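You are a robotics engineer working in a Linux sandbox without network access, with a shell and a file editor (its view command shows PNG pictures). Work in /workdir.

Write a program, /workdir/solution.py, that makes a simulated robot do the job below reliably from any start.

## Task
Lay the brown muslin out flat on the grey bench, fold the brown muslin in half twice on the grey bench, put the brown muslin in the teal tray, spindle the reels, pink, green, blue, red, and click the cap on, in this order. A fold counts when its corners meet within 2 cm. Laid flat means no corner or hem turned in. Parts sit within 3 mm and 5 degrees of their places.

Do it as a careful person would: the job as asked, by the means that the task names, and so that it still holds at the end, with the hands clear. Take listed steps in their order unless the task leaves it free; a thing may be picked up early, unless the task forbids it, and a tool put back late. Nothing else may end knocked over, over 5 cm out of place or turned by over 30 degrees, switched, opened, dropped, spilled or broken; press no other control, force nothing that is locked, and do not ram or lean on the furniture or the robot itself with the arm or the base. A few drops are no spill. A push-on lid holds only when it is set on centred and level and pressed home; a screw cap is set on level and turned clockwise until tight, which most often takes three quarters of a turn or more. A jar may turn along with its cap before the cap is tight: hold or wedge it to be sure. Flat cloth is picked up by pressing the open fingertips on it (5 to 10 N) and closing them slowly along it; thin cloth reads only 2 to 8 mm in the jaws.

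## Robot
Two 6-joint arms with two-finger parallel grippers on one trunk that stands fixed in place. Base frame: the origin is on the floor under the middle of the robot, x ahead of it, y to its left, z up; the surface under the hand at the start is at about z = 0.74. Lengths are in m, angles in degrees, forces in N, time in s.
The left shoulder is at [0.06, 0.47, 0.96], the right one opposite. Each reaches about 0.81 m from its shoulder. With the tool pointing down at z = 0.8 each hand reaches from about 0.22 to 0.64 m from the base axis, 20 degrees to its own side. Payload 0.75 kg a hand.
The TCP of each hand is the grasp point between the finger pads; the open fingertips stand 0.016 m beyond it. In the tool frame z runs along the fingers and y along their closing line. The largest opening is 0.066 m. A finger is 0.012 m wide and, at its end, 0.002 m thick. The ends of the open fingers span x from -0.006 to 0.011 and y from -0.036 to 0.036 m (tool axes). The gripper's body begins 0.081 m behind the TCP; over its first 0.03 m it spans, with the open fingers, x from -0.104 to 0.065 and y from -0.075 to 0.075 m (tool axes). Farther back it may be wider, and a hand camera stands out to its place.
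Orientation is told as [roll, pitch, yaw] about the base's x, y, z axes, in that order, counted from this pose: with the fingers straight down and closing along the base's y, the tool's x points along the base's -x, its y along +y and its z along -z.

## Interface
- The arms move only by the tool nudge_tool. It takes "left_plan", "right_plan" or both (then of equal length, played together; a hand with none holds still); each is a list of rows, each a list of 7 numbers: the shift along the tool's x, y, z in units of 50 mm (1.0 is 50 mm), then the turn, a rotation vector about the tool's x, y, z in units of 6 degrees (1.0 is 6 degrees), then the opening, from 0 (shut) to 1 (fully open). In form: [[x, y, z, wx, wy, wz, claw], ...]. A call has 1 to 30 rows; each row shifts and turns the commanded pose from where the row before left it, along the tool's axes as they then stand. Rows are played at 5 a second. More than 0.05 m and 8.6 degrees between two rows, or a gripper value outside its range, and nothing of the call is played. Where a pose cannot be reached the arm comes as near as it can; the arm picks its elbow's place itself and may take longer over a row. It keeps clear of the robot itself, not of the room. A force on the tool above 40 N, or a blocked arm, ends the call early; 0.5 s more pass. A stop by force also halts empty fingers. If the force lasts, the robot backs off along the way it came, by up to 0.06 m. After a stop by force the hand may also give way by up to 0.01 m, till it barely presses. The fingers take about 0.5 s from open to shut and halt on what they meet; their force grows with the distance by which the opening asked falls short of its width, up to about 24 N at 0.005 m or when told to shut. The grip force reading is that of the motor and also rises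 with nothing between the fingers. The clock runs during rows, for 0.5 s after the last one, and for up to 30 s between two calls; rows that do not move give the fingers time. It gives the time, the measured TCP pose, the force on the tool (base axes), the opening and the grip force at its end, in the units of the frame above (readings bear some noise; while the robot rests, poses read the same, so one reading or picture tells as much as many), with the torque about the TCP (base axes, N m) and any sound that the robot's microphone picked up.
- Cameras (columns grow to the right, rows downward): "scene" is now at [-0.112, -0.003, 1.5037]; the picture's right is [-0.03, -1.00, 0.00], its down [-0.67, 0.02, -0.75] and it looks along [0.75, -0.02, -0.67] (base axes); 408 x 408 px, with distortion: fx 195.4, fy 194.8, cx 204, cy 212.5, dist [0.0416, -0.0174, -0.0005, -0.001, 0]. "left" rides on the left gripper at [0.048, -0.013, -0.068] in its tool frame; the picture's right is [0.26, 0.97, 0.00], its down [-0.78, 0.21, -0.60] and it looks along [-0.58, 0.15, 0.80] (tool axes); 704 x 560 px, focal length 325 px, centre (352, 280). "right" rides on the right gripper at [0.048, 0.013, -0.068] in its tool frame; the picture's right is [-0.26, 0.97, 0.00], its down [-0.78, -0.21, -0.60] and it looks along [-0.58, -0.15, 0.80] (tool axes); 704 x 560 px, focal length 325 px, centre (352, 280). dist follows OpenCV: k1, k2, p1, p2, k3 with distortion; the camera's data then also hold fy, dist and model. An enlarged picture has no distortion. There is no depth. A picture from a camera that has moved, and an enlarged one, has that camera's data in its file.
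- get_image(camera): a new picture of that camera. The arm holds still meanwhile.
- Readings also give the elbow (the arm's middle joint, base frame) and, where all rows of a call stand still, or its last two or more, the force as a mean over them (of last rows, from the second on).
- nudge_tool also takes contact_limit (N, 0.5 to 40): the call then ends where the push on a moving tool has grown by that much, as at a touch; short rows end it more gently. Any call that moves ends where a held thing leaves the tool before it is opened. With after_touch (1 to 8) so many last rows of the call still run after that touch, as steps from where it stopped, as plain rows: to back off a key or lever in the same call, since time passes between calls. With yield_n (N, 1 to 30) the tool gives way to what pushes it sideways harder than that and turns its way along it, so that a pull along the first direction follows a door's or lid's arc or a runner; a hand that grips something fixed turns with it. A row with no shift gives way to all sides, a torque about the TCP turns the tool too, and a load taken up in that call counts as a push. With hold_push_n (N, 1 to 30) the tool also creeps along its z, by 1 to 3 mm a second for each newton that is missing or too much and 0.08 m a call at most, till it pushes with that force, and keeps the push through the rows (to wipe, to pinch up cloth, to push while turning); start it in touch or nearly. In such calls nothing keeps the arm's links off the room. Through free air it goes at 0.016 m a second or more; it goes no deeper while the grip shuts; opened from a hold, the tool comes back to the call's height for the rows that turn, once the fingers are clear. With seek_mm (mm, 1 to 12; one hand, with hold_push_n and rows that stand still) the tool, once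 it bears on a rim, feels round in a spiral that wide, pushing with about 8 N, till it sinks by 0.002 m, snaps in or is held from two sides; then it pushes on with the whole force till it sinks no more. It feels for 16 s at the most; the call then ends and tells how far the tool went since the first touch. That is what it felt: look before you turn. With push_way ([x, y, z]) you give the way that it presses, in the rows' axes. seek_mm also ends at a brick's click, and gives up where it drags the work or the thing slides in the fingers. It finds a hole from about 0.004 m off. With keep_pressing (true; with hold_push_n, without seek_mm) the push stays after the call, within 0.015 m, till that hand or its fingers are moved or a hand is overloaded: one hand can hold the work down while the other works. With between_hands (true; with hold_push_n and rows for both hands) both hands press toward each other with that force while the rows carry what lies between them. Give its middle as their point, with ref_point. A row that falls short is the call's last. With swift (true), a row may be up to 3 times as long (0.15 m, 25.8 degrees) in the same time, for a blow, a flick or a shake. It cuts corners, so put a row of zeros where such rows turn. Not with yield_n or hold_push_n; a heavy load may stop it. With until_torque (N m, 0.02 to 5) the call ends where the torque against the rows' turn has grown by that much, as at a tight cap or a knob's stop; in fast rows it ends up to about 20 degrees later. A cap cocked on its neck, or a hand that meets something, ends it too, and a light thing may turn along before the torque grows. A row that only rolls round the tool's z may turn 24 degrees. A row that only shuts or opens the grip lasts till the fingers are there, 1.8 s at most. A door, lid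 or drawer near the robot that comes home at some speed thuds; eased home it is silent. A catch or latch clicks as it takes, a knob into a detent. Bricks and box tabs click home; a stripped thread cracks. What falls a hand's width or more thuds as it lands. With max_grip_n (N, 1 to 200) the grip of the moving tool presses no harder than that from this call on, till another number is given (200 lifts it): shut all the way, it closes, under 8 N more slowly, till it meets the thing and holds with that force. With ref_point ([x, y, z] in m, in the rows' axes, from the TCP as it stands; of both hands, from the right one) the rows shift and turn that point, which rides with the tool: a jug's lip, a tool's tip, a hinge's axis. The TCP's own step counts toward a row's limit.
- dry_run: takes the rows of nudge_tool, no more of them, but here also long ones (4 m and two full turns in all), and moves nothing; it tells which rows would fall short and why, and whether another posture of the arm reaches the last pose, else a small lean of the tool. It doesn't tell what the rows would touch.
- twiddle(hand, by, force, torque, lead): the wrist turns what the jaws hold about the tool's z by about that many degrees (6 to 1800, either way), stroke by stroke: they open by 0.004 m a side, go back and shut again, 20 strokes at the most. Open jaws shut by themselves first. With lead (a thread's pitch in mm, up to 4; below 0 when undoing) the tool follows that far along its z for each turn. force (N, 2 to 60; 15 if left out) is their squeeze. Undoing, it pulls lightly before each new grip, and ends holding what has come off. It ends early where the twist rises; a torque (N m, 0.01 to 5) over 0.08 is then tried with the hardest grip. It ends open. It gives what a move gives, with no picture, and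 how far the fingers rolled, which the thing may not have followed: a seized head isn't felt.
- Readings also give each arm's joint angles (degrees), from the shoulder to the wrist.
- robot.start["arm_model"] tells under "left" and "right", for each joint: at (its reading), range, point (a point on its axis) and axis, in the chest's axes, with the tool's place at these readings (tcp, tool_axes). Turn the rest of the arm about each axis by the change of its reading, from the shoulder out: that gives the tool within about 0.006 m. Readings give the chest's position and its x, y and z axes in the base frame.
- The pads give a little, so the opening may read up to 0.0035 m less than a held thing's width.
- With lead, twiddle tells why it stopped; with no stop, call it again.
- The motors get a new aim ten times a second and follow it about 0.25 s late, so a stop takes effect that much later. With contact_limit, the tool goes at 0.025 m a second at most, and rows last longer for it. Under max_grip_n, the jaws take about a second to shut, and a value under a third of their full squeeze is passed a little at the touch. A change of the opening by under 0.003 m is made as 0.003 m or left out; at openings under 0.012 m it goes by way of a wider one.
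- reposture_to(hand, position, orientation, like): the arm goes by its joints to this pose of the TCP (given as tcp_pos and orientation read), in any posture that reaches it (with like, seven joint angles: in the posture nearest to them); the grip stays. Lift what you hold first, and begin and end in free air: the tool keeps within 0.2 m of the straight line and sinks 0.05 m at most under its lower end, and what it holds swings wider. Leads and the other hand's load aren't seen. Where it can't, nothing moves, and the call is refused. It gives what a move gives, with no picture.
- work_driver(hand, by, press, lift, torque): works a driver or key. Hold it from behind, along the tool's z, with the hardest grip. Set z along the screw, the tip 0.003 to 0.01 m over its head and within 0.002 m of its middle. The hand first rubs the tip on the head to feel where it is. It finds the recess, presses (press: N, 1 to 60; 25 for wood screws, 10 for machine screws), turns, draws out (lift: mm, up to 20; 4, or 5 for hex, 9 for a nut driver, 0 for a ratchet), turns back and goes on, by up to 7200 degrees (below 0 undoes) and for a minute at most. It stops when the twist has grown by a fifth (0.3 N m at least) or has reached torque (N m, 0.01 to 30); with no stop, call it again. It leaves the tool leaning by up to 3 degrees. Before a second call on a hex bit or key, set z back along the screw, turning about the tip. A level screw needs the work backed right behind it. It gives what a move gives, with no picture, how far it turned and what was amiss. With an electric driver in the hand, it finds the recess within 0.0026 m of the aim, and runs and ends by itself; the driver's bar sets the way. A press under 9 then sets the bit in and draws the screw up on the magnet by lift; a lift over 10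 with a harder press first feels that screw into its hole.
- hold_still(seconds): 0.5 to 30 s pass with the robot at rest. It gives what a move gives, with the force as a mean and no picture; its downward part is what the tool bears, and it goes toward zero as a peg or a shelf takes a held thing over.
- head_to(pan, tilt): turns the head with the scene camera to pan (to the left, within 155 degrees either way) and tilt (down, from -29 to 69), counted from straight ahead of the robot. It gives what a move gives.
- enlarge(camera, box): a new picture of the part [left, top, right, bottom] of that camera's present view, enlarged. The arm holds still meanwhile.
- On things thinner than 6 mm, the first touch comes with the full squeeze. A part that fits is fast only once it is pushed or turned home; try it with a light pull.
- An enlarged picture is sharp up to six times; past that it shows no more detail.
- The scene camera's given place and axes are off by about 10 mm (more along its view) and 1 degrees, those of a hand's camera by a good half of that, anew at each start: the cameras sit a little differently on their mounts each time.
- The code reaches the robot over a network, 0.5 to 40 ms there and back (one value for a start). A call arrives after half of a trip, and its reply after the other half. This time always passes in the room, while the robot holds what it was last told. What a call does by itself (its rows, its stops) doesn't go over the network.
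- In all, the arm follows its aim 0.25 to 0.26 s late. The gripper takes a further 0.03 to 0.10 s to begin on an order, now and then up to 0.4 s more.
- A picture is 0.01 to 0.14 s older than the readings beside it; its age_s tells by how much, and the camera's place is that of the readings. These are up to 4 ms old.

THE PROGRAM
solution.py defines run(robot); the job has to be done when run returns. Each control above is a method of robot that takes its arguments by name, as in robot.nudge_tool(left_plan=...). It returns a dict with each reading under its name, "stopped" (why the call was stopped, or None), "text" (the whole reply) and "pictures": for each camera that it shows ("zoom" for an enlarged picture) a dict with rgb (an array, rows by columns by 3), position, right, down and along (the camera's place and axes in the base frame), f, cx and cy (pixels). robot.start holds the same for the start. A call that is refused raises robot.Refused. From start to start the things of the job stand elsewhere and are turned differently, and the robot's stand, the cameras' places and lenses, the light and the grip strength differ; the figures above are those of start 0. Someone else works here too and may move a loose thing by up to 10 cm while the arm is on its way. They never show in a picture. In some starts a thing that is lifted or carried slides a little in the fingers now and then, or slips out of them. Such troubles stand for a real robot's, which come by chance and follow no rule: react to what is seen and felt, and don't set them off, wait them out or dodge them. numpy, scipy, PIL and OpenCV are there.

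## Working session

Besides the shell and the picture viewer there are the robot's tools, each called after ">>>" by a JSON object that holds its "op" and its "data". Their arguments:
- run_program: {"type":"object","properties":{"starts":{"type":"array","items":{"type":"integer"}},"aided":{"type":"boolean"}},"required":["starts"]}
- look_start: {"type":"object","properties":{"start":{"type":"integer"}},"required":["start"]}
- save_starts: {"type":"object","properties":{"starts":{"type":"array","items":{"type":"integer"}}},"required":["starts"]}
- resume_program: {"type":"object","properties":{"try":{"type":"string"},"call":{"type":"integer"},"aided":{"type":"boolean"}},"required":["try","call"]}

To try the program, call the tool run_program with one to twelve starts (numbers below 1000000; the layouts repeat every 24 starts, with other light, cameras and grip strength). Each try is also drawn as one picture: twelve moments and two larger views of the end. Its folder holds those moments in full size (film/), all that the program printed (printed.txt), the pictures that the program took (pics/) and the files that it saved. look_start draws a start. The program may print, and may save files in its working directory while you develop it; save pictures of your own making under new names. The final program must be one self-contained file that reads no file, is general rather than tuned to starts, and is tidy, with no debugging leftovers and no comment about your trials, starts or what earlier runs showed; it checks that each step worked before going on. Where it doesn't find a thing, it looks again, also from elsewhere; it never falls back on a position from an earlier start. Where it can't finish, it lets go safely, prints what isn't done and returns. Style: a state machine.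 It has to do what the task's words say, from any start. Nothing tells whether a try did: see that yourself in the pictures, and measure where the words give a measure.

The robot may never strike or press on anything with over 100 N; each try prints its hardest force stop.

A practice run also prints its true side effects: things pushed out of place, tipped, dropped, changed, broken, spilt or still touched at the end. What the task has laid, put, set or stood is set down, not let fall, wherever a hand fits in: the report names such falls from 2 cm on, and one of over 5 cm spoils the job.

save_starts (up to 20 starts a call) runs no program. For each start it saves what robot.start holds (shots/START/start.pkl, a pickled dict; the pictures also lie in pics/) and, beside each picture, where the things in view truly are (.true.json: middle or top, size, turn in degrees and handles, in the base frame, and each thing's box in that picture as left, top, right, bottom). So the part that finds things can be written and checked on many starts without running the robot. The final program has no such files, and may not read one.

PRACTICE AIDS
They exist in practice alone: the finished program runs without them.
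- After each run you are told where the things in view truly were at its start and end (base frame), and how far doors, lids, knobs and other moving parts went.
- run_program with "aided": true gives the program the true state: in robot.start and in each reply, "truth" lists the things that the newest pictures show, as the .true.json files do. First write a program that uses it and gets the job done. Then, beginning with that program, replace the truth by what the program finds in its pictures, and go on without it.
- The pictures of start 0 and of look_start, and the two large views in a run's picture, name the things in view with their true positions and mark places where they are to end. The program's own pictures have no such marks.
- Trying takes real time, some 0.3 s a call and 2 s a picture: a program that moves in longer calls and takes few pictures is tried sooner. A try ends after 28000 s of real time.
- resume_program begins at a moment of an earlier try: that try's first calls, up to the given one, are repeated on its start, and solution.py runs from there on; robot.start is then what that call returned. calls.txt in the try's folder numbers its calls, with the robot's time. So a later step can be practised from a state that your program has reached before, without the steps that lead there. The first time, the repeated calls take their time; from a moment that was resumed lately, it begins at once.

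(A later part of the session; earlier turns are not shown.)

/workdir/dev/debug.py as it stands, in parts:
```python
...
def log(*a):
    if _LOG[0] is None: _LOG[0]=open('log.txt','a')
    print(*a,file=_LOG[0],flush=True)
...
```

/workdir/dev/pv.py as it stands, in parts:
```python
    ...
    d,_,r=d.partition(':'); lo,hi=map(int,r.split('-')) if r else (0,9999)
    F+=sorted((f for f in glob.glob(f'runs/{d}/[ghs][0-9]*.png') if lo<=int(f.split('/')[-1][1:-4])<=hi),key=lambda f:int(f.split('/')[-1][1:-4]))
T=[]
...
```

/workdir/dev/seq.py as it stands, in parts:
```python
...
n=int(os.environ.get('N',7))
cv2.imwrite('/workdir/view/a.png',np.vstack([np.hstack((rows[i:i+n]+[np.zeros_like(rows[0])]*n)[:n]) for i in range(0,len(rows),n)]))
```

>>> {"op": "run_program", "data": {"starts": [6,7,10,11,13,15,16,18,19,20,22,23], "aided": true}}

```text
start 6: the program ran to its end; ended at 953 s after 650 calls; force stops 0; side effects: ck tray was pushed out of place; picture: runs/155_start6/film.png
truly, at the start (base frame, m): brown muslin middle [0.471, -0.005, 0.76], its own corners [[0.436, 0.01, 0.741], [0.426, -0.118, 0.742], [0.465, 0.052, 0.764], [0.549, 0.134, 0.741]], 23% lying open; grey bench top [0.68, 0.035, 0.74], turned -90.0 degrees; tray top [0.457, 0.343, 0.745], turned -86.0 degrees; pink lace reel middle [0.308, -0.251, 0.757], turned -164.0 degrees; green lace reel middle [0.35, -0.157, 0.756], turned -19.0 degrees; blue lace reel middle [0.469, -0.185, 0.76], turned 165.0 degrees; red lace reel middle [0.4, -0.252, 0.76], turned 3.0 degrees; wooden end cap middle [0.396, -0.362, 0.757], turned -49.0 degrees; small project board middle [0.47, -0.27, 0.744], turned -90.0 degrees; reel spindle middle [0.56, -0.245, 0.805], turned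 -90.0 degrees
truly, at the end (base frame, m): brown muslin middle [0.546, 0.053, 0.752], its own corners [[0.478, -0.072, 0.759], [0.443, -0.012, 0.741], [0.612, 0.221, 0.761], [0.585, 0.178, 0.753]], 21% lying open; grey bench top [0.68, 0.035, 0.74], turned -90.0 degrees; tray top [0.416, 0.576, 0.745], turned -89.0 degrees; pink lace reel middle [0.309, -0.251, 0.757], turned -164.0 degrees; green lace reel middle [0.35, -0.157, 0.756], turned -18.0 degrees; blue lace reel middle [0.469, -0.185, 0.76], turned 165.0 degrees; red lace reel middle [0.4, -0.252, 0.76], turned 3.0 degrees; wooden end cap middle [0.561, -0.245, 0.861], turned -133.0 degrees; teal tray middle [0.416, 0.576, 0.755], turned -89.0 degrees; small project board middle [0.47, -0.27, 0.744], turned -90.0 degrees; reel spindle middle [0.561, -0.245, 0.805], turned -90.0 degrees; yellow t-shirt middle [0.643, 0.55, 0.772], its own corners (two of the hem, then the upper outer ends) [[0.564, 0.546, 0.741], [0.636, 0.553, 0.741], [0.692, 0.451, 0.741], [0.589, 0.627, 0.741]], the middle of its top edge [0.727, 0.527, 0.745], 20% lying open

start 7: the program ran to its end; ended at 617 s after 410 calls; force stops 0; side effects: ck tray was pushed out of place; picture: runs/155_start7/film.png
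truly, at the start (base frame, m): brown muslin middle [0.558, -0.026, 0.764], its own corners [[0.521, -0.032, 0.741], [0.589, -0.116, 0.747], [0.533, 0.034, 0.784], [0.508, 0.091, 0.741]], 18% lying open; grey bench top [0.68, 0.035, 0.74], turned -90.0 degrees; tray top [0.477, 0.278, 0.745], turned -99.0 degrees; pink lace reel middle [0.453, -0.347, 0.76], turned 80.0 degrees; green lace reel middle [0.328, -0.155, 0.756], turned -33.0 degrees; blue lace reel middle [0.612, -0.324, 0.76], turned 91.0 degrees; red lace reel middle [0.31, -0.372, 0.757], turned 111.0 degrees; wooden end cap middle [0.449, -0.158, 0.748], turned -96.0 degrees; small project board middle [0.47, -0.27, 0.744], turned -90.0 degrees; reel spindle middle [0.56, -0.245, 0.805], turned -90.0 degrees; teal tray middle [0.477, 0.278, 0.755], turned -99.0 degrees
truly, at the end (base frame, m): brown muslin middle [0.326, 0.198, 0.748], its own corners [[0.233, 0.125, 0.758], [0.237, 0.121, 0.746], [0.235, 0.123, 0.746], [0.234, 0.124, 0.755]], 25% lying open; grey bench top [0.68, 0.035, 0.74], turned -90.0 degrees; tray top [0.327, 0.203, 0.745], turned -90.0 degrees; pink lace reel middle [0.453, -0.347, 0.76], turned 80.0 degrees; green lace reel middle [0.328, -0.155, 0.756], turned -33.0 degrees; blue lace reel middle [0.612, -0.324, 0.76], turned 91.0 degrees; red lace reel middle [0.31, -0.372, 0.757], turned 111.0 degrees; wooden end cap middle [0.56, -0.244, 0.861], turned 141.0 degrees; small project board middle [0.47, -0.27, 0.744], turned -90.0 degrees; reel spindle middle [0.56, -0.244, 0.805], turned -91.0 degrees; teal tray middle [0.327, 0.203, 0.755], turned -90.0 degrees; yellow t-shirt middle [0.643, 0.55, 0.772], its own corners (two of the hem, then the upper outer ends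) [[0.564, 0.545, 0.741], [0.636, 0.553, 0.741], [0.692, 0.451, 0.741], [0.588, 0.626, 0.741]], the middle of its top edge [0.727, 0.527, 0.745], 20% lying open

start 10: the program ran to its end; ended at 544 s after 387 calls; force stops 0; side effects: ck tray was pushed out of place; picture: runs/155_start10/film.png
truly, at the start (base frame, m): brown muslin middle [0.487, -0.021, 0.762], its own corners [[0.445, -0.031, 0.741], [0.497, -0.125, 0.753], [0.475, 0.052, 0.773], [0.453, 0.102, 0.741]], 18% lying open; grey bench top [0.68, 0.035, 0.74], turned -90.0 degrees; tray top [0.443, 0.359, 0.745], turned -84.0 degrees; pink lace reel middle [0.483, -0.353, 0.76], turned -169.0 degrees; green lace reel middle [0.309, -0.229, 0.757], turned -21.0 degrees; blue lace reel middle [0.462, -0.165, 0.757], turned -96.0 degrees; red lace reel middle [0.38, -0.345, 0.76], turned 31.0 degrees; wooden end cap middle [0.405, -0.193, 0.757], turned -166.0 degrees; small project board middle [0.47, -0.27, 0.744], turned -90.0 degrees; reel spindle middle [0.56, -0.245, 0.805], turned -90.0 degrees
truly, at the end (base frame, m): brown muslin middle [0.318, 0.19, 0.748], its own corners [[0.225, 0.11, 0.748], [0.227, 0.117, 0.747], [0.226, 0.113, 0.746], [0.243, 0.101, 0.754]], 26% lying open; grey bench top [0.68, 0.035, 0.74], turned -90.0 degrees; tray top [0.328, 0.201, 0.745], turned -88.0 degrees; pink lace reel middle [0.483, -0.353, 0.76], turned -169.0 degrees; green lace reel middle [0.309, -0.229, 0.757], turned -21.0 degrees; blue lace reel middle [0.462, -0.165, 0.757], turned -96.0 degrees; red lace reel middle [0.38, -0.345, 0.76], turned 31.0 degrees; wooden end cap middle [0.56, -0.245, 0.861], turned 89.0 degrees; small project board middle [0.47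, -0.27, 0.744], turned -90.0 degrees; reel spindle middle [0.56, -0.245, 0.805], turned -90.0 degrees; teal tray middle [0.328, 0.201, 0.755], turned -88.0 degrees; yellow t-shirt middle [0.643, 0.55, 0.772], its own corners (two of the hem, then the upper outer ends) [[0.564, 0.545, 0.741], [0.636, 0.553, 0.741], [0.692, 0.451, 0.741], [0.588, 0.626, 0.741]], the middle of its top edge [0.727, 0.527, 0.745], 20% lying open

start 11: the program ran to its end; ended at 921 s after 787 calls; force stops 0; side effects: ck tray was pushed out of place; picture: runs/155_start11/film.png
truly, at the start (base frame, m): brown muslin middle [0.569, -0.014, 0.763], its own corners [[0.536, -0.027, 0.741], [0.582, -0.119, 0.761], [0.543, 0.045, 0.779], [0.559, 0.116, 0.741]], 18% lying open; grey bench top [0.68, 0.035, 0.74], turned -90.0 degrees; tray top [0.429, 0.381, 0.745], turned -89.0 degrees; pink lace reel middle [0.501, -0.349, 0.76], turned 86.0 degrees; green lace reel middle [0.335, -0.231, 0.76], turned -94.0 degrees; blue lace reel middle [0.432, -0.204, 0.76], turned 102.0 degrees; red lace reel middle [0.304, -0.31, 0.756], turned -102.0 degrees; wooden end cap middle [0.42, -0.271, 0.757], turned 124.0 degrees; small project board middle [0.47, -0.27, 0.744], turned -90.0 degrees; reel spindle middle [0.56, -0.245, 0.805], turned -90.0 degrees; teal tray middle [0.429, 0.381, 0.755], turned -89.0 degrees
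truly, at the end (base frame, m): brown muslin middle [0.276, 0.506, 0.592], its own corners [[0.294, 0.381, 0.741], [0.247, 0.463, 0.427], [0.254, 0.536, 0.391], [0.286, 0.408, 0.588]], 11% lying open; grey bench top [0.68, 0.035, 0.74], turned -90.0 degrees; tray top [0.422, 0.573, 0.745], turned -90.0 degrees; pink lace reel middle [0.501, -0.349, 0.76], turned 86.0 degrees; green lace reel middle [0.335, -0.231, 0.76], turned -94.0 degrees; blue lace reel middle [0.432, -0.204, 0.76], turned 102.0 degrees; red lace reel middle [0.304, -0.31, 0.756], turned -102.0 degrees; wooden end cap middle [0.56, -0.245, 0.861], turned -1.0 degrees; teal tray middle [0.422, 0.573, 0.755], turned -90.0 degrees; small project board middle [0.47, -0.27, 0.744], turned -90.0 degrees; reel spindle middle [0.56, -0.245, 0.805], turned -90.0 degrees; yellow t-shirt middle [0.643, 0.55, 0.772], its own corners (two of the hem, then the upper outer ends) [[0.564, 0.546, 0.741], [0.636, 0.553, 0.741], [0.692, 0.451, 0.741], [0.588, 0.626, 0.741]], the middle of its top edge [0.727, 0.527, 0.745], 20% lying open

start 13: the program ran to its end; ended at 926 s after 636 calls; force stops 3, the hardest at 40 N; side effects: ck tray was pushed out of place; picture: runs/155_start13/film.png
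truly, at the start (base frame, m): brown muslin middle [0.556, 0.032, 0.765], its own corners [[0.524, 0.027, 0.741], [0.567, -0.067, 0.743], [0.54, 0.102, 0.772], [0.579, 0.158, 0.758]], 17% lying open; grey bench top [0.68, 0.035, 0.74], turned -90.0 degrees; tray top [0.516, 0.29, 0.745], turned -95.0 degrees; pink lace reel middle [0.518, -0.381, 0.757], turned 26.0 degrees; green lace reel middle [0.324, -0.22, 0.76], turned -131.0 degrees; blue lace reel middle [0.429, -0.17, 0.759], turned 108.0 degrees; red lace reel middle [0.349, -0.378, 0.757], turned 78.0 degrees; wooden end cap middle [0.486, -0.254, 0.757], turned -21.0 degrees; small project board middle [0.47, -0.27, 0.744], turned -90.0 degrees; reel spindle middle [0.56, -0.245, 0.805], turned -90.0 degrees; teal tray middle [0.516, 0.29, 0.755], turned -95.0 degrees
truly, at the end (base frame, m): brown muslin middle [0.44, -0.048, 0.757], its own corners [[0.352, -0.107, 0.751], [0.378, -0.056, 0.741], [0.373, -0.017, 0.741], [0.358, -0.016, 0.742]], 20% lying open; grey bench top [0.68, 0.035, 0.74], turned -90.0 degrees; tray top [0.415, 0.576, 0.745], turned -89.0 degrees; pink lace reel middle [0.518, -0.381, 0.757], turned 26.0 degrees; green lace reel middle [0.324, -0.22, 0.76], turned -131.0 degrees; blue lace reel middle [0.429, -0.17, 0.759], turned 108.0 degrees; red lace reel middle [0.356, -0.366, 0.761], turned 106.0 degrees; wooden end cap middle [0.315, -0.443, 0.859], turned -57.0 degrees; reel spindle middle [0.321, -0.42, 0.808], turned -25.0 degrees; teal tray middle [0.415, 0.576, 0.755], turned -89.0 degrees; small project board middle [0.47, -0.27, 0.744], turned -90.0 degrees; yellow t-shirt middle [0.643, 0.55, 0.772], its own corners (two of the hem, then the upper outer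 ends) [[0.564, 0.545, 0.741], [0.636, 0.553, 0.741], [0.692, 0.451, 0.741], [0.588, 0.626, 0.741]], the middle of its top edge [0.727, 0.527, 0.745], 20% lying open

start 15: the program ran to its end; ended at 965 s after 595 calls; force stops 0; side effects: ck tray was pushed out of place; picture: runs/155_start15/film.png
truly, at the start (base frame, m): brown muslin middle [0.536, -0.04, 0.762], its own corners [[0.503, -0.052, 0.741], [0.565, -0.133, 0.75], [0.508, 0.011, 0.783], [0.514, 0.094, 0.741]], 18% lying open; grey bench top [0.68, 0.035, 0.74], turned -90.0 degrees; tray top [0.493, 0.272, 0.745], turned -64.0 degrees; pink lace reel middle [0.366, -0.377, 0.757], turned 177.0 degrees; green lace reel middle [0.483, -0.353, 0.76], turned -48.0 degrees; blue lace reel middle [0.454, -0.238, 0.76], turned 93.0 degrees; red lace reel middle [0.308, -0.212, 0.757], turned 154.0 degrees; wooden end cap middle [0.496, -0.16, 0.748], turned 102.0 degrees; small project board middle [0.47, -0.27, 0.744], turned -90.0 degrees; reel spindle middle [0.56, -0.245, 0.805], turned -90.0 degrees; teal tray middle [0.493, 0.272, 0.755], turned -64.0 degrees
truly, at the end (base frame, m): brown muslin middle [0.535, 0.116, 0.743], its own corners [[0.358, 0.23, 0.742], [0.488, -0.097, 0.746], [0.47, 0.0, 0.754], [0.565, 0.317, 0.755]], 60% lying open; grey bench top [0.68, 0.035, 0.74], turned -90.0 degrees; tray top [0.41, 0.564, 0.745], turned -89.0 degrees; pink lace reel middle [0.366, -0.377, 0.757], turned 177.0 degrees; green lace reel middle [0.483, -0.353, 0.76], turned -47.0 degrees; blue lace reel middle [0.454, -0.238, 0.76], turned 94.0 degrees; red lace reel middle [0.308, -0.212, 0.757], turned 154.0 degrees; wooden end cap middle [0.56, -0.245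, 0.861], turned -29.0 degrees; teal tray middle [0.41, 0.564, 0.755], turned -89.0 degrees; small project board middle [0.47, -0.27, 0.744], turned -90.0 degrees; reel spindle middle [0.56, -0.245, 0.805], turned -90.0 degrees; yellow t-shirt middle [0.643, 0.549, 0.772], its own corners (two of the hem, then the upper outer ends) [[0.564, 0.545, 0.741], [0.636, 0.553, 0.741], [0.692, 0.451, 0.741], [0.588, 0.626, 0.741]], the middle of its top edge [0.727, 0.527, 0.745], 20% lying open

start 16: the program ran to its end; ended at 951 s after 600 calls; force stops 0; side effects: ck tray was pushed out of place; picture: runs/155_start16/film.png
truly, at the start (base frame, m): brown muslin middle [0.507, 0.04, 0.765], its own corners [[0.472, 0.026, 0.741], [0.534, -0.045, 0.751], [0.489, 0.104, 0.775], [0.5, 0.169, 0.741]], 18% lying open; grey bench top [0.63, 0.085, 0.74], turned -90.0 degrees; tray top [0.42, 0.323, 0.745], turned -84.0 degrees; pink lace reel middle [0.382, -0.332, 0.757], turned -99.0 degrees; green lace reel middle [0.323, -0.126, 0.76], turned 29.0 degrees; blue lace reel middle [0.413, -0.108, 0.756], turned -99.0 degrees; red lace reel middle [0.32, -0.222, 0.76], turned 176.0 degrees; wooden end cap middle [0.415, -0.243, 0.757], turned 53.0 degrees; small project board middle [0.42, -0.22, 0.744], turned -90.0 degrees; reel spindle middle [0.51, -0.195, 0.805], turned -90.0 degrees; teal tray middle [0.42, 0.323, 0.755], turned -84.0 degrees
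truly, at the end (base frame, m): brown muslin middle [0.435, 0.134, 0.741], its own corners [[0.606, -0.042, 0.741], [0.609, 0.306, 0.746], [0.267, 0.313, 0.748], [0.255, -0.03, 0.741]], 96% lying open; grey bench top [0.63, 0.085, 0.74], turned -90.0 degrees; tray top [0.37, 0.626, 0.745], turned -90.0 degrees; pink lace reel middle [0.382, -0.332, 0.757], turned -99.0 degrees; green lace reel middle [0.323, -0.126, 0.76], turned 29.0 degrees; blue lace reel middle [0.413, -0.108, 0.756], turned -99.0 degrees; red lace reel middle [0.32, -0.222, 0.76], turned 176.0 degrees; wooden end cap middle [0.51, -0.195, 0.861], turned -91.0 degrees; teal tray middle [0.37, 0.626, 0.755], turned -90.0 degrees; small project board middle [0.42, -0.22, 0.744], turned -90.0 degrees; reel spindle middle [0.51, -0.195, 0.805], turned -90.0 degrees; yellow t-shirt middle [0.593, 0.601, 0.772], its own corners (two of the hem, then the upper outer ends) [[0.515, 0.596, 0.741], [0.586, 0.603, 0.741], [0.642, 0.501, 0.741], [0.539, 0.678, 0.741]], the middle of its top edge [0.677, 0.577, 0.745], 20% lying open

start 18: the program ran to its end; ended at 945 s after 612 calls; force stops 0; side effects: ck tray was pushed out of place; picture: runs/155_start18/film.png
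truly, at the start (base frame, m): brown muslin middle [0.442, 0.028, 0.764], its own corners [[0.412, 0.024, 0.741], [0.451, -0.078, 0.75], [0.426, 0.111, 0.777], [0.479, 0.165, 0.741]], 15% lying open; grey bench top [0.63, 0.085, 0.74], turned -90.0 degrees; tray top [0.453, 0.354, 0.745], turned -92.0 degrees; pink lace reel middle [0.418, -0.336, 0.756], turned -163.0 degrees; green lace reel middle [0.291, -0.165, 0.76], turned 147.0 degrees; blue lace reel middle [0.373, -0.242, 0.76], turned 72.0 degrees; red lace reel middle [0.301, -0.269, 0.76], turned -107.0 degrees; wooden end cap middle [0.553, -0.289, 0.757], turned -84.0 degrees; small project board middle [0.42, -0.22, 0.744], turned -90.0 degrees; reel spindle middle [0.51, -0.195, 0.805], turned -90.0 degrees
truly, at the end (base frame, m): brown muslin middle [0.472, 0.137, 0.743], its own corners [[0.333, -0.045, 0.741], [0.491, -0.001, 0.741], [0.496, 0.319, 0.749], [0.323, 0.309, 0.751]], 71% lying open; grey bench top [0.63, 0.085, 0.74], turned -90.0 degrees; tray top [0.373, 0.626, 0.745], turned -90.0 degrees; pink lace reel middle [0.418, -0.336, 0.756], turned -163.0 degrees; green lace reel middle [0.291, -0.165, 0.76], turned 147.0 degrees; blue lace reel middle [0.373, -0.242, 0.76], turned 72.0 degrees; red lace reel middle [0.301, -0.269, 0.76], turned -107.0 degrees; wooden end cap middle [0.51, -0.194, 0.861], turned -170.0 degrees; teal tray middle [0.373, 0.626, 0.755], turned -90.0 degrees; small project board middle [0.42, -0.22, 0.744], turned -90.0 degrees; reel spindle middle [0.51, -0.194, 0.805], turned -90.0 degrees; yellow t-shirt middle [0.594, 0.609, 0.77], its own corners (two of the hem, then the upper outer ends) [[0.513, 0.597, 0.742], [0.586, 0.603, 0.741], [0.642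, 0.501, 0.741], [0.551, 0.697, 0.741]], the middle of its top edge [0.677, 0.576, 0.745], 21% lying open

start 19: the program ran to its end; ended at 968 s after 633 calls; force stops 0; side effects: ck tray was pushed out of place; picture: runs/155_start19/film.png
truly, at the start (base frame, m): brown muslin middle [0.472, 0.108, 0.766], its own corners [[0.431, 0.092, 0.741], [0.494, 0.01, 0.752], [0.453, 0.162, 0.796], [0.479, 0.238, 0.746]], 18% lying open; grey bench top [0.63, 0.085, 0.74], turned -90.0 degrees; tray top [0.458, 0.297, 0.745], turned -63.0 degrees; pink lace reel middle [0.425, -0.319, 0.759], turned -63.0 degrees; green lace reel middle [0.317, -0.107, 0.756], turned -150.0 degrees; blue lace reel middle [0.41, -0.172, 0.76], turned -90.0 degrees; red lace reel middle [0.279, -0.321, 0.758], turned -3.0 degrees; wooden end cap middle [0.569, -0.278, 0.757], turned 135.0 degrees; small project board middle [0.42, -0.22, 0.744], turned -90.0 degrees; reel spindle middle [0.51, -0.195, 0.805], turned -90.0 degrees; teal tray middle [0.458, 0.297, 0.755], turned -63.0 degrees
truly, at the end (base frame, m): brown muslin middle [0.46, 0.149, 0.744], its own corners [[0.5, -0.01, 0.761], [0.488, 0.294, 0.744], [0.311, 0.323, 0.753], [0.318, 0.031, 0.741]], 64% lying open; grey bench top [0.63, 0.085, 0.74], turned -90.0 degrees; tray top [0.369, 0.62, 0.745], turned -90.0 degrees; pink lace reel middle [0.425, -0.319, 0.759], turned -63.0 degrees; green lace reel middle [0.317, -0.107, 0.756], turned -150.0 degrees; blue lace reel middle [0.41, -0.172, 0.76], turned -90.0 degrees; red lace reel middle [0.279, -0.321, 0.758], turned -3.0 degrees; wooden end cap middle [0.51, -0.195, 0.861], turned 56.0 degrees; teal tray middle [0.369, 0.62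, 0.755], turned -90.0 degrees; small project board middle [0.42, -0.22, 0.744], turned -90.0 degrees; reel spindle middle [0.51, -0.195, 0.805], turned -90.0 degrees; yellow t-shirt middle [0.593, 0.601, 0.772], its own corners (two of the hem, then the upper outer ends) [[0.515, 0.596, 0.741], [0.586, 0.603, 0.741], [0.642, 0.501, 0.741], [0.539, 0.678, 0.741]], the middle of its top edge [0.677, 0.577, 0.745], 20% lying open

start 20: the program ran to its end; ended at 919 s after 577 calls; force stops 0; side effects: ck tray was pushed out of place; picture: runs/155_start20/film.png
truly, at the start (base frame, m): brown muslin middle [0.53, 0.101, 0.764], its own corners [[0.493, 0.093, 0.741], [0.552, -0.003, 0.757], [0.513, 0.171, 0.765], [0.495, 0.212, 0.775]], 17% lying open; tray top [0.447, 0.331, 0.745], turned -82.0 degrees; pink lace reel middle [0.407, -0.306, 0.76], turned -104.0 degrees; green lace reel middle [0.397, -0.206, 0.76], turned -52.0 degrees; blue lace reel middle [0.404, -0.112, 0.757], turned -173.0 degrees; red lace reel middle [0.307, -0.249, 0.76], turned 153.0 degrees; wooden end cap middle [0.603, -0.273, 0.749], turned 30.0 degrees; small project board middle [0.42, -0.22, 0.744], turned -90.0 degrees; reel spindle middle [0.51, -0.195, 0.805], turned -90.0 degrees; teal tray middle [0.447, 0.331, 0.755], turned -82.0 degrees
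truly, at the end (base frame, m): brown muslin middle [0.427, 0.132, 0.741], its own corners [[0.599, 0.315, 0.741], [0.569, -0.006, 0.741], [0.25, -0.046, 0.744], [0.263, 0.296, 0.751]], 96% lying open; grey bench top [0.63, 0.085, 0.74], turned -90.0 degrees; tray top [0.366, 0.619, 0.745], turned -89.0 degrees; pink lace reel middle [0.407, -0.306, 0.76], turned -104.0 degrees; green lace reel middle [0.397, -0.206, 0.76], turned -52.0 degrees; blue lace reel middle [0.404, -0.112, 0.757], turned -173.0 degrees; red lace reel middle [0.307, -0.249, 0.76], turned 153.0 degrees; wooden end cap middle [0.51, -0.195, 0.861], turned -125.0 degrees; teal tray middle [0.366, 0.619, 0.755], turned -89.0 degrees; small project board middle [0.42, -0.22, 0.744], turned -90.0 degrees; reel spindle middle [0.51, -0.195, 0.805], turned -90.0 degrees; yellow t-shirt middle [0.593, 0.599, 0.772], its own corners (two of the hem, then the upper outer ends) [[0.514, 0.595, 0.741], [0.586, 0.603, 0.741], [0.642, 0.501, 0.741], [0.538, 0.676, 0.741]], the middle of its top edge [0.677, 0.577, 0.745], 20% lying open

start 22: the program ran to its end; ended at 908 s after 538 calls; force stops 0; side effects: ck tray was pushed out of place; picture: runs/155_start22/film.png
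truly, at the start (base frame, m): brown muslin middle [0.481, 0.001, 0.76], its own corners [[0.437, 0.002, 0.741], [0.477, -0.096, 0.748], [0.496, 0.067, 0.771], [0.513, 0.142, 0.741]], 20% lying open; grey bench top [0.63, 0.085, 0.74], turned -90.0 degrees; tray top [0.393, 0.35, 0.745], turned -90.0 degrees; pink lace reel middle [0.449, -0.295, 0.76], turned 63.0 degrees; green lace reel middle [0.289, -0.135, 0.76], turned 86.0 degrees; blue lace reel middle [0.412, -0.119, 0.759], turned -94.0 degrees; red lace reel middle [0.275, -0.245, 0.76], turned 149.0 degrees; small project board middle [0.42, -0.22, 0.744], turned -90.0 degrees; reel spindle middle [0.51, -0.195, 0.805], turned -90.0 degrees
truly, at the end (base frame, m): brown muslin middle [0.468, 0.127, 0.745], its own corners [[0.302, 0.292, 0.741], [0.351, -0.028, 0.751], [0.51, -0.051, 0.741], [0.508, 0.272, 0.758]], 64% lying open; grey bench top [0.63, 0.085, 0.74], turned -90.0 degrees; tray top [0.363, 0.628, 0.745], turned -89.0 degrees; pink lace reel middle [0.449, -0.295, 0.76], turned 63.0 degrees; green lace reel middle [0.289, -0.135, 0.76], turned 86.0 degrees; blue lace reel middle [0.412, -0.119, 0.759], turned -94.0 degrees; red lace reel middle [0.275, -0.245, 0.76], turned 149.0 degrees; wooden end cap middle [0.303, 0.043, 0.852], turned -68.0 degrees; teal tray middle [0.363, 0.628, 0.755], turned -89.0 degrees; small project board middle [0.42, -0.22, 0.744], turned -90.0 degrees; yellow t-shirt middle [0.593, 0.599, 0.772], its own corners (two of the hem, then the upper outer ends) [[0.514, 0.595, 0.741], [0.586, 0.603, 0.741], [0.642, 0.501, 0.741], [0.538, 0.676, 0.741]], the middle of its top edge [0.677, 0.577, 0.745], 20% lying open

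start 23: the program ran to its end; ended at 917 s after 716 calls; force stops 1, the hardest at 40 N; side effects: ck muslin on the floor; ck tray was pushed out of place; picture: runs/155_start23/film.png
truly, at the start (base frame, m): brown muslin middle [0.502, 0.093, 0.768], its own corners [[0.465, 0.083, 0.744], [0.52, 0.002, 0.752], [0.484, 0.151, 0.796], [0.512, 0.225, 0.746]], 17% lying open; grey bench top [0.63, 0.085, 0.74], turned -90.0 degrees; tray top [0.425, 0.282, 0.745], turned -97.0 degrees; pink lace reel middle [0.429, -0.297, 0.76], turned 119.0 degrees; green lace reel middle [0.284, -0.182, 0.76], turned -121.0 degrees; blue lace reel middle [0.393, -0.18, 0.76], turned 175.0 degrees; red lace reel middle [0.285, -0.288, 0.76], turned -52.0 degrees; wooden end cap middle [0.546, -0.276, 0.757], turned -98.0 degrees; small project board middle [0.42, -0.22, 0.744], turned -90.0 degrees; reel spindle middle [0.51, -0.195, 0.805], turned -90.0 degrees; teal tray middle [0.425, 0.282, 0.755], turned -97.0 degrees
truly, at the end (base frame, m): grey bench top [0.63, 0.085, 0.74], turned -90.0 degrees; tray top [0.371, 0.629, 0.745], turned -89.0 degrees; pink lace reel middle [0.429, -0.297, 0.76], turned 119.0 degrees; green lace reel middle [0.284, -0.182, 0.76], turned -121.0 degrees; blue lace reel middle [0.393, -0.18, 0.76], turned 176.0 degrees; red lace reel middle [0.285, -0.288, 0.76], turned -52.0 degrees; wooden end cap middle [0.512, -0.196, 0.861], turned -172.0 degrees; teal tray middle [0.371, 0.629, 0.755], turned -89.0 degrees; small project board middle [0.42, -0.22, 0.744], turned -90.0 degrees; reel spindle middle [0.512, -0.196, 0.805], turned -88.0 degrees; yellow t-shirt middle [0.595, 0.612, 0.769], its own corners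 (two of the hem, then the upper outer ends) [[0.514, 0.598, 0.742], [0.586, 0.603, 0.741], [0.642, 0.501, 0.741], [0.558, 0.704, 0.741]], the middle of its top edge [0.677, 0.576, 0.745], 22% lying open
```

```bash
cd /workdir; cat > dev/tl.sh <<'EOF'
for s in $(ls -d runs/$1_start* | sort -V); do echo "${s#runs/} $(grep -E "== checkpoint|TROUBLE|Traceback" $s/log.txt | awk '/TROUBLE/{printf "[!%s] ", substr($0,9,60); next} /Traceback/{printf "[CRASH] "; next} {printf "%s@%d ", $4, $5}' | sed 's/move_tray_aside/mta/g; s/thread_reel/tr/g; s/check_reel/cr/g; s/mta@[0-9]* spread/sp/g; s/overhang/oh/g; s/triangle/tri/g; s/gripped[23]*@[0-9]* //g')"; done
EOF
bash dev/tl.sh 155
```

```text
155_start6 put_cap_on@67 check_cap@120 mta@128 sp@144 [!spread the muslin slipped out of the fingers] spread@175 tri@282 sp@321 oh@361 sp@386 oh@425 sp@449 oh@485 sp@509 fold_once@509 fold_twice@558 [!fold_twice the fingers did not catch all layers] smooth_strip@616 fold_twice@659 [!fold_twice the fingers did not catch all layers] smooth_strip@719 fold_twice@767 [!fold_twice the fingers did not catch all layers] smooth_strip@833 spread@833 tri@901 [!spread the fingers did not catch the muslin] spread@953 
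155_start7 put_cap_on@66 check_cap@115 mta@123 sp@142 tri@203 sp@239 sp@284 oh@317 sp@341 oh@374 sp@399 oh@431 sp@455 fold_once@455 fold_twice@497 fetch_tray@548 fetch_tray@565 stow@565 check_tray@616 move_tray_back@616 
155_start10 put_cap_on@67 check_cap@122 mta@130 sp@145 tri@206 sp@245 oh@281 sp@305 fold_once@305 fold_twice@362 fetch_tray@411 fetch_tray@429 stow@429 [!stow the fingers did not catch the crease] check_tray@493 fetch_tray@493 stow@493 check_tray@544 move_tray_back@544 
155_start11 put_cap_on@67 check_cap@115 mta@124 sp@138 [!spread the muslin slipped out of the fingers] spread@194 [!spread a hand did not get to its goal (fell short)] spread@202 [!spread the fingers did not catch the muslin] spread@240 [!spread the fingers did not catch the muslin] spread@277 [!spread the fingers did not catch the muslin] spread@317 [!spread the fingers did not catch the muslin] spread@351 [!spread the fingers did not catch the muslin] spread@389 [!spread the fingers did not catch the muslin] spread@424 [!spread the fingers did not catch the muslin] spread@464 [!spread the fingers did not catch the muslin] spread@504 [!spread the fingers did not catch the muslin] spread@540 [!spread the fingers did not catch the muslin] spread@576 [!spread the fingers did not catch the muslin] spread@611 [!spread the fingers did not catch the muslin] spread@651 [!spread the fingers did not catch the muslin] spread@689 [!spread the fingers did not catch the muslin] spread@726 [!spread the fingers did not catch the muslin] spread@765 [!spread the fingers did not catch the muslin] spread@802 [!spread the fingers did not catch the muslin] spread@842 [!spread the fingers did not catch the muslin] spread@881 [!spread the fingers did not catch the muslin] spread@921 
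155_start13 put_cap_on@66 [!put_cap_on the cap part slipped out of the fingers] check_cap@134 put_cap_on@138 [!put_cap_on the end of the spindle is not in sight] check_cap@156 put_cap_on@159 [!put_cap_on the end of the spindle is not in sight] check_cap@177 put_cap_on@180 [!put_cap_on the end of the spindle is not in sight] check_cap@199 put_cap_on@202 [!put_cap_on the end of the spindle is not in sight] check_cap@220 put_cap_on@223 [!put_cap_on the end of the spindle is not in sight] check_cap@241 mta@241 mta@281 sp@300 tri@359 sp@396 sp@451 oh@488 sp@513 fold_once@513 fold_twice@553 [!fold_twice the fingers did not catch all layers] smooth_strip@618 fold_twice@661 [!fold_twice the fingers did not catch all layers] smooth_strip@716 fold_twice@774 spread@774 oh@812 sp@836 [!spread the muslin slipped out of the fingers] spread@926 
155_start15 put_cap_on@66 check_cap@119 mta@127 mta@145 sp@159 tri@216 sp@250 tri@315 sp@350 oh@386 sp@410 sp@427 oh@461 sp@485 sp@503 oh@541 sp@565 sp@583 oh@621 sp@645 oh@682 sp@707 sp@756 sp@802 sp@853 tri@929 mta@964 
155_start16 put_cap_on@68 check_cap@121 mta@128 sp@144 tri@209 sp@245 oh@278 sp@302 oh@340 sp@364 oh@402 sp@426 sp@477 oh@510 sp@534 fold_once@534 fold_twice@583 [!fold_twice the fingers did not catch all layers] smooth_strip@634 [!smooth_strip the fingers did not catch the crease] spread@689 tri@761 sp@795 tri@858 sp@893 oh@927 mta@951 
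155_start18 put_cap_on@68 check_cap@116 mta@124 sp@140 tri@204 sp@239 oh@277 sp@301 oh@335 sp@360 oh@393 sp@417 fold_once@417 fold_twice@458 [!fold_twice the fingers did not catch all layers] smooth_strip@517 [!smooth_strip the fingers did not catch the crease] spread@573 tri@676 sp@710 oh@749 sp@773 oh@808 sp@832 oh@866 sp@891 mta@945 
155_start19 put_cap_on@66 check_cap@122 mta@130 [!mta the muslin slipped out of the fingers] mta@151 mta@187 mta@205 sp@218 tri@318 sp@355 sp@398 oh@437 sp@461 fold_once@461 fold_twice@502 [!fold_twice the fingers did not catch all layers] smooth_strip@556 fold_twice@599 fetch_tray@651 sp@651 [!spread the muslin does not trail out] spread@779 tri@926 mta@968 
155_start20 put_cap_on@66 [!put_cap_on the cap part slipped out of the fingers] check_cap@115 put_cap_on@118 [!put_cap_on the cap part slipped out of the fingers] check_cap@170 put_cap_on@173 put_cap_on@220 check_cap@263 mta@266 mta@303 sp@321 tri@382 sp@415 oh@449 sp@473 fold_once@473 fold_twice@515 fetch_tray@585 sp@585 tri@718 sp@756 sp@804 oh@840 sp@863 oh@895 mta@918 
155_start22 put_cap_on@67 put_cap_on@119 put_cap_on@165 put_cap_on@211 [!put_cap_on the cap part slipped out of the fingers] check_cap@264 mta@264 sp@280 [!spread the muslin is not where it was seen] spread@329 [!spread the muslin slipped out of the fingers] spread@353 tri@454 sp@487 oh@523 sp@547 sp@597 sp@640 oh@674 sp@698 sp@747 oh@785 sp@810 tri@870 mta@908 
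155_start23 put_cap_on@67 check_cap@119 mta@127 [!mta the muslin is not where it was seen] mta@136 mta@178 sp@196 tri@258 sp@294 oh@331 sp@355 fold_once@355 fold_twice@398 [!fold_twice the fingers did not catch all layers] smooth_strip@458 [!smooth_strip the fingers did not catch the crease] spread@525 oh@565 sp@588 [!spread the fingers did not catch the muslin] spread@624 [!spread the fingers did not catch the muslin] spread@658 [!spread the fingers did not catch the muslin] spread@690 [!spread the fingers did not catch the muslin] spread@724 [!spread the fingers did not catch the muslin] spread@757 [!spread the fingers did not catch the muslin] spread@788 [!spread the fingers did not catch the muslin] spread@820 [!spread the fingers did not catch the muslin] spread@851 [!spread the fingers did not catch the muslin] spread@884 [!spread the fingers did not catch the muslin] spread@916 
```

```bash
cd /workdir; for s in 6 7 10 13 16 18 19 20 23; do echo "# $s"; grep -E "  pleat |pleat shut|  once|folded [12]|  laid|lifted w" runs/155_start$s/log.txt | sed -E 's/right tip\[[^]]*\] lean[0-9]* F\[[^]]*\]//; s/ low .*top/ top/' | cut -c1-130; done
```

```text
# 6
   once [-3.0, -5.0, 3.0] [-0.0, -12.0, 0.0] top 0.753
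   folded 1 [1.0, -0.0, 5.0, 9.0] 1.04
  pleat 0.042 0.0 [18.0, -1.0]
  pleat shut [367 t585.5]  w0.0 [170, 164, 172, 161]
  pleat shut [375 t596.0]  w0.0 [171, 167, 171, 160]
  pleat shut [383 t601.2]  w0.0 [171, 168, 171, 161]
   once [1.0, -5.0, 3.0] [-0.0, -10.0, 0.0] top 0.753
   folded 1 [1.0, -11.0, 4.0, 8.0] 1.02
  pleat 0.032 0.004 [15.0, 0.0]
  pleat shut [451 t688.3]  w0.0 [164, 161, 169, 158]
  pleat shut [460 t694.1]  w0.0 [164, 161, 170, 157]
  pleat shut [469 t705.0]  w0.0 [160, 157, 174, 162]
   once [20.0, -10.0, 3.0] [1.0, -17.0, -1.0] top 0.757
   folded 1 [-8.0, 0.0, 2.0, 1.0] 1.02
  pleat 0.038 0.011 [17.0, -2.0]
  pleat shut [536 t798.7]  w0.0 [173, 166, 163, 147]
  pleat shut [545 t808.6]  w0.0 [170, 163, 166, 150]
  pleat shut [553 t814.4]  w0.0 [172, 166, 167, 152]
# 7
   once [-4.0, 349.0, 2.0] [-2.0, 353.0, 0.0] top 0.752
   folded 1 [3.0, -7.0, 1.0, 3.0] 1.01
  pleat 0.042 0.004 [13.0, 1.0]
  pleat shut [348 t525.6]  w0.0026 [156, 159, 162, 157]
  lifted w 0.0021 0.0026 [0.141, 0.0, 0.001]
   laid [-1.0, -6.0, 13.0] [4.0, -2.0, 0.0] [-4.0, -3.0, 8.0] top 0.756
   folded 2 [7.0, -3.0, 8.0, 5.0] 1.07
   folded 2 [7.0, -3.0, 5.0, 5.0] 1.07
  lifted w 0.0027 0.0029 [-0.012, 0.133, 0.003]
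   laid [-2.0, 2.0, 12.0] [2.0, -2.0, 0.0] [-1.0, 1.0, 9.0] top 0.76
   folded 2 [6.0, -13.0, 2.0, 5.0] 1.02
# 10
   once [-8.0, 356.0, 0.0] [-3.0, 358.0, 2.0] top 0.75
   folded 1 [5.0, -3.0, 6.0, 4.0] 1.02
  pleat 0.042 0.002 [16.0, -0.0]
  pleat shut [266 t391.0]  w0.0025 [165, 159, 162, 164]
  lifted w 0.0022 0.0025 [0.135, 0.012, 0.004]
   laid [-7.0, 4.0, 1.0] [-5.0, 12.0, 1.0] [-8.0, 3.0, 6.0] top 0.754
   folded 2 [7.0, -4.0, 9.0, 4.0] 1.06
   folded 2 [7.0, -4.0, 9.0, 3.0] 1.06
   folded 2 [-3.0, -2.0, 8.0, -1.0] 1.04
  lifted w 0.0025 0.0022 [0.006, 0.135, -0.001]
   laid [-1.0, -3.0, 2.0] [1.0, 4.0, 1.0] [17.0, -12.0, 8.0] top 0.762
   folded 2 [7.0, -9.0, 4.0, 3.0] 1.04
# 13
   once [-3.0, -7.0, 1.0] [-3.0, -5.0, 1.0] top 0.752
   folded 1 [1.0, -1.0, 8.0, 8.0] 1.04
  pleat 0.042 -0.001 [18.0, 0.0]
  pleat shut [413 t585.2]  w0.0008 [171, 166, 174, 169]
  pleat shut [421 t594.8]  w0.0004 [174, 168, 173, 169]
  pleat shut [429 t604.5]  w0.0 [176, 170, 174, 169]
   once [14.0, -13.0, 1.0] [-5.0, -10.0, 1.0] top 0.753
   folded 1 [-7.0, -0.0, 6.0, -1.0] 1.03
  pleat 0.032 0.003 [14.0, 2.0]
  pleat shut [495 t687.2]  w0.0012 [176, 178, 174, 155]
  pleat shut [503 t696.7]  w0.0 [176, 180, 175, 155]
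  pleat shut [511 t701.7]  w0.0 [177, 181, 176, 158]
   once [30.0, -9.0, 2.0] [20.0, -7.0, 1.0] top 0.755
   folded 1 [18.0, 2.0, -1.0, -6.0] 1.1
# 16
   once [8.0, 351.0, 9.0] [7.0, 354.0, 8.0] top 0.751
   folded 1 [-0.0, -3.0, -3.0, 4.0] 1.01
  pleat 0.042 0.001 [15.0, -1.0]
  pleat shut [378 t611.7]  w0.0 [167, 167, 172, 165]
  pleat shut [386 t616.4]  w0.0 [166, 164, 169, 165]
  pleat shut [394 t621.5]  w0.0 [162, 159, 163, 161]
# 18
   once [-5.0, 353.0, -3.0] [-12.0, 349.0, 0.0] top 0.758
   folded 1 [-11.0, 0.0, 3.0, 7.0] 1.0
  pleat 0.042 0.003 [18.0, 0.0]
  pleat shut [318 t491.2]  w0.0 [168, 144, 150, 154]
  pleat shut [327 t496.7]  w0.0 [165, 142, 148, 151]
  pleat shut [339 t504.8]  w0.0 [161, 141, 146, 147]
# 19
   once [-2.0, -7.0, 1.0] [-2.0, -9.0, 3.0] top 0.751
   folded 1 [2.0, 0.0, 0.0, 4.0] 1.03
  pleat 0.042 0.002 [17.0, -1.0]
  pleat shut [356 t531.3]  w0.0087 [159, 152, 156, 148]
  pleat shut [367 t538.6]  w0.0083 [155, 149, 157, 149]
  pleat shut [375 t543.6]  w0.0085 [158, 152, 152, 145]
   once [0.0, -7.0, 1.0] [-1.0, -8.0, 3.0] top 0.751
   folded 1 [1.0, -9.0, 5.0, 6.0] 1.02
  pleat 0.032 0.007 [11.0, -1.0]
  pleat shut [443 t626.5]  w0.0028 [160, 154, 157, 149]
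  lifted w 0.0021 0.0028 [0.152, 0.002, -0.003]
   laid [4.0, 7.0, 0.0] [3.0, 12.0, 0.0] [15.0, -7.0, 5.0] top 0.757
   folded 2 [1.0, -3.0, -0.0, 13.0] 1.07
# 20
   once [2.0, -8.0, -1.0] [2.0, -3.0, -6.0] top 0.756
   folded 1 [3.0, -4.0, 5.0, 7.0] 1.04
  pleat 0.042 0.001 [14.0, -1.0]
  pleat shut [359 t549.2]  w0.0084 [171, 163, 151, 151]
  pleat shut [369 t565.2]  w0.0032 [168, 160, 134, 147]
  lifted w 0.0018 0.0032 [0.15, 0.006, 0.0]
   laid [-49.0, 52.0, -3.0] [-32.0, 41.0, 0.0] [-19.0, 18.0, -3.0] top 0.762
   folded 2 [-21.0, -7.0, -4.0, 42.0] 1.18
# 23
   once [1.0, -351.0, -4.0] [-1.0, -356.0, 0.0] top 0.753
   folded 1 [2.0, -4.0, 4.0, 9.0] 1.02
  pleat 0.042 -0.003 [19.0, -0.0]
  pleat shut [271 t425.7]  w0.0 [174, 167, 179, 170]
  pleat shut [282 t437.5]  w0.0 [177, 166, 177, 173]
  pleat shut [294 t445.7]  w0.0 [181, 163, 173, 177]
```

```bash
cd /workdir; cat > dev/pv2.py <<'EOF'
import cv2,numpy as np,glob,sys
rows=[]
for d in sys.argv[1:]:
    d,_,r=d.partition(':'); lo,hi=map(int,r.split('-'))
    F=sorted((f for f in glob.glob(f'runs/{d}/[ghs][0-9]*.png') if lo<=int(f.split('/')[-1][1:-4])<=hi),key=lambda f:int(f.split('/')[-1][1:-4]))[:6]
    T=[]
    for f in F:
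        im=cv2.imread(f); im=cv2.resize(im[0:430,100:640] if im.shape[1]==704 else im[100:330,70:358],(330,264),interpolation=cv2.INTER_CUBIC); cv2.putText(im,d[4:]+' '+f.split('/')[-1][:-4],(5,20),0,0.6,(0,0,255),2); T.append(im)
    while len(T)<6: T.append(T[0]*0)
    rows.append(np.hstack(T))
cv2.imwrite('view/a.png',np.vstack(rows))
EOF
python dev/pv2.py 155_start6:343-368 155_start13:389-414 155_start16:353-379 155_start23:247-272 155_start18:294-319 155_start19:332-357
```

```text
(no output)
```

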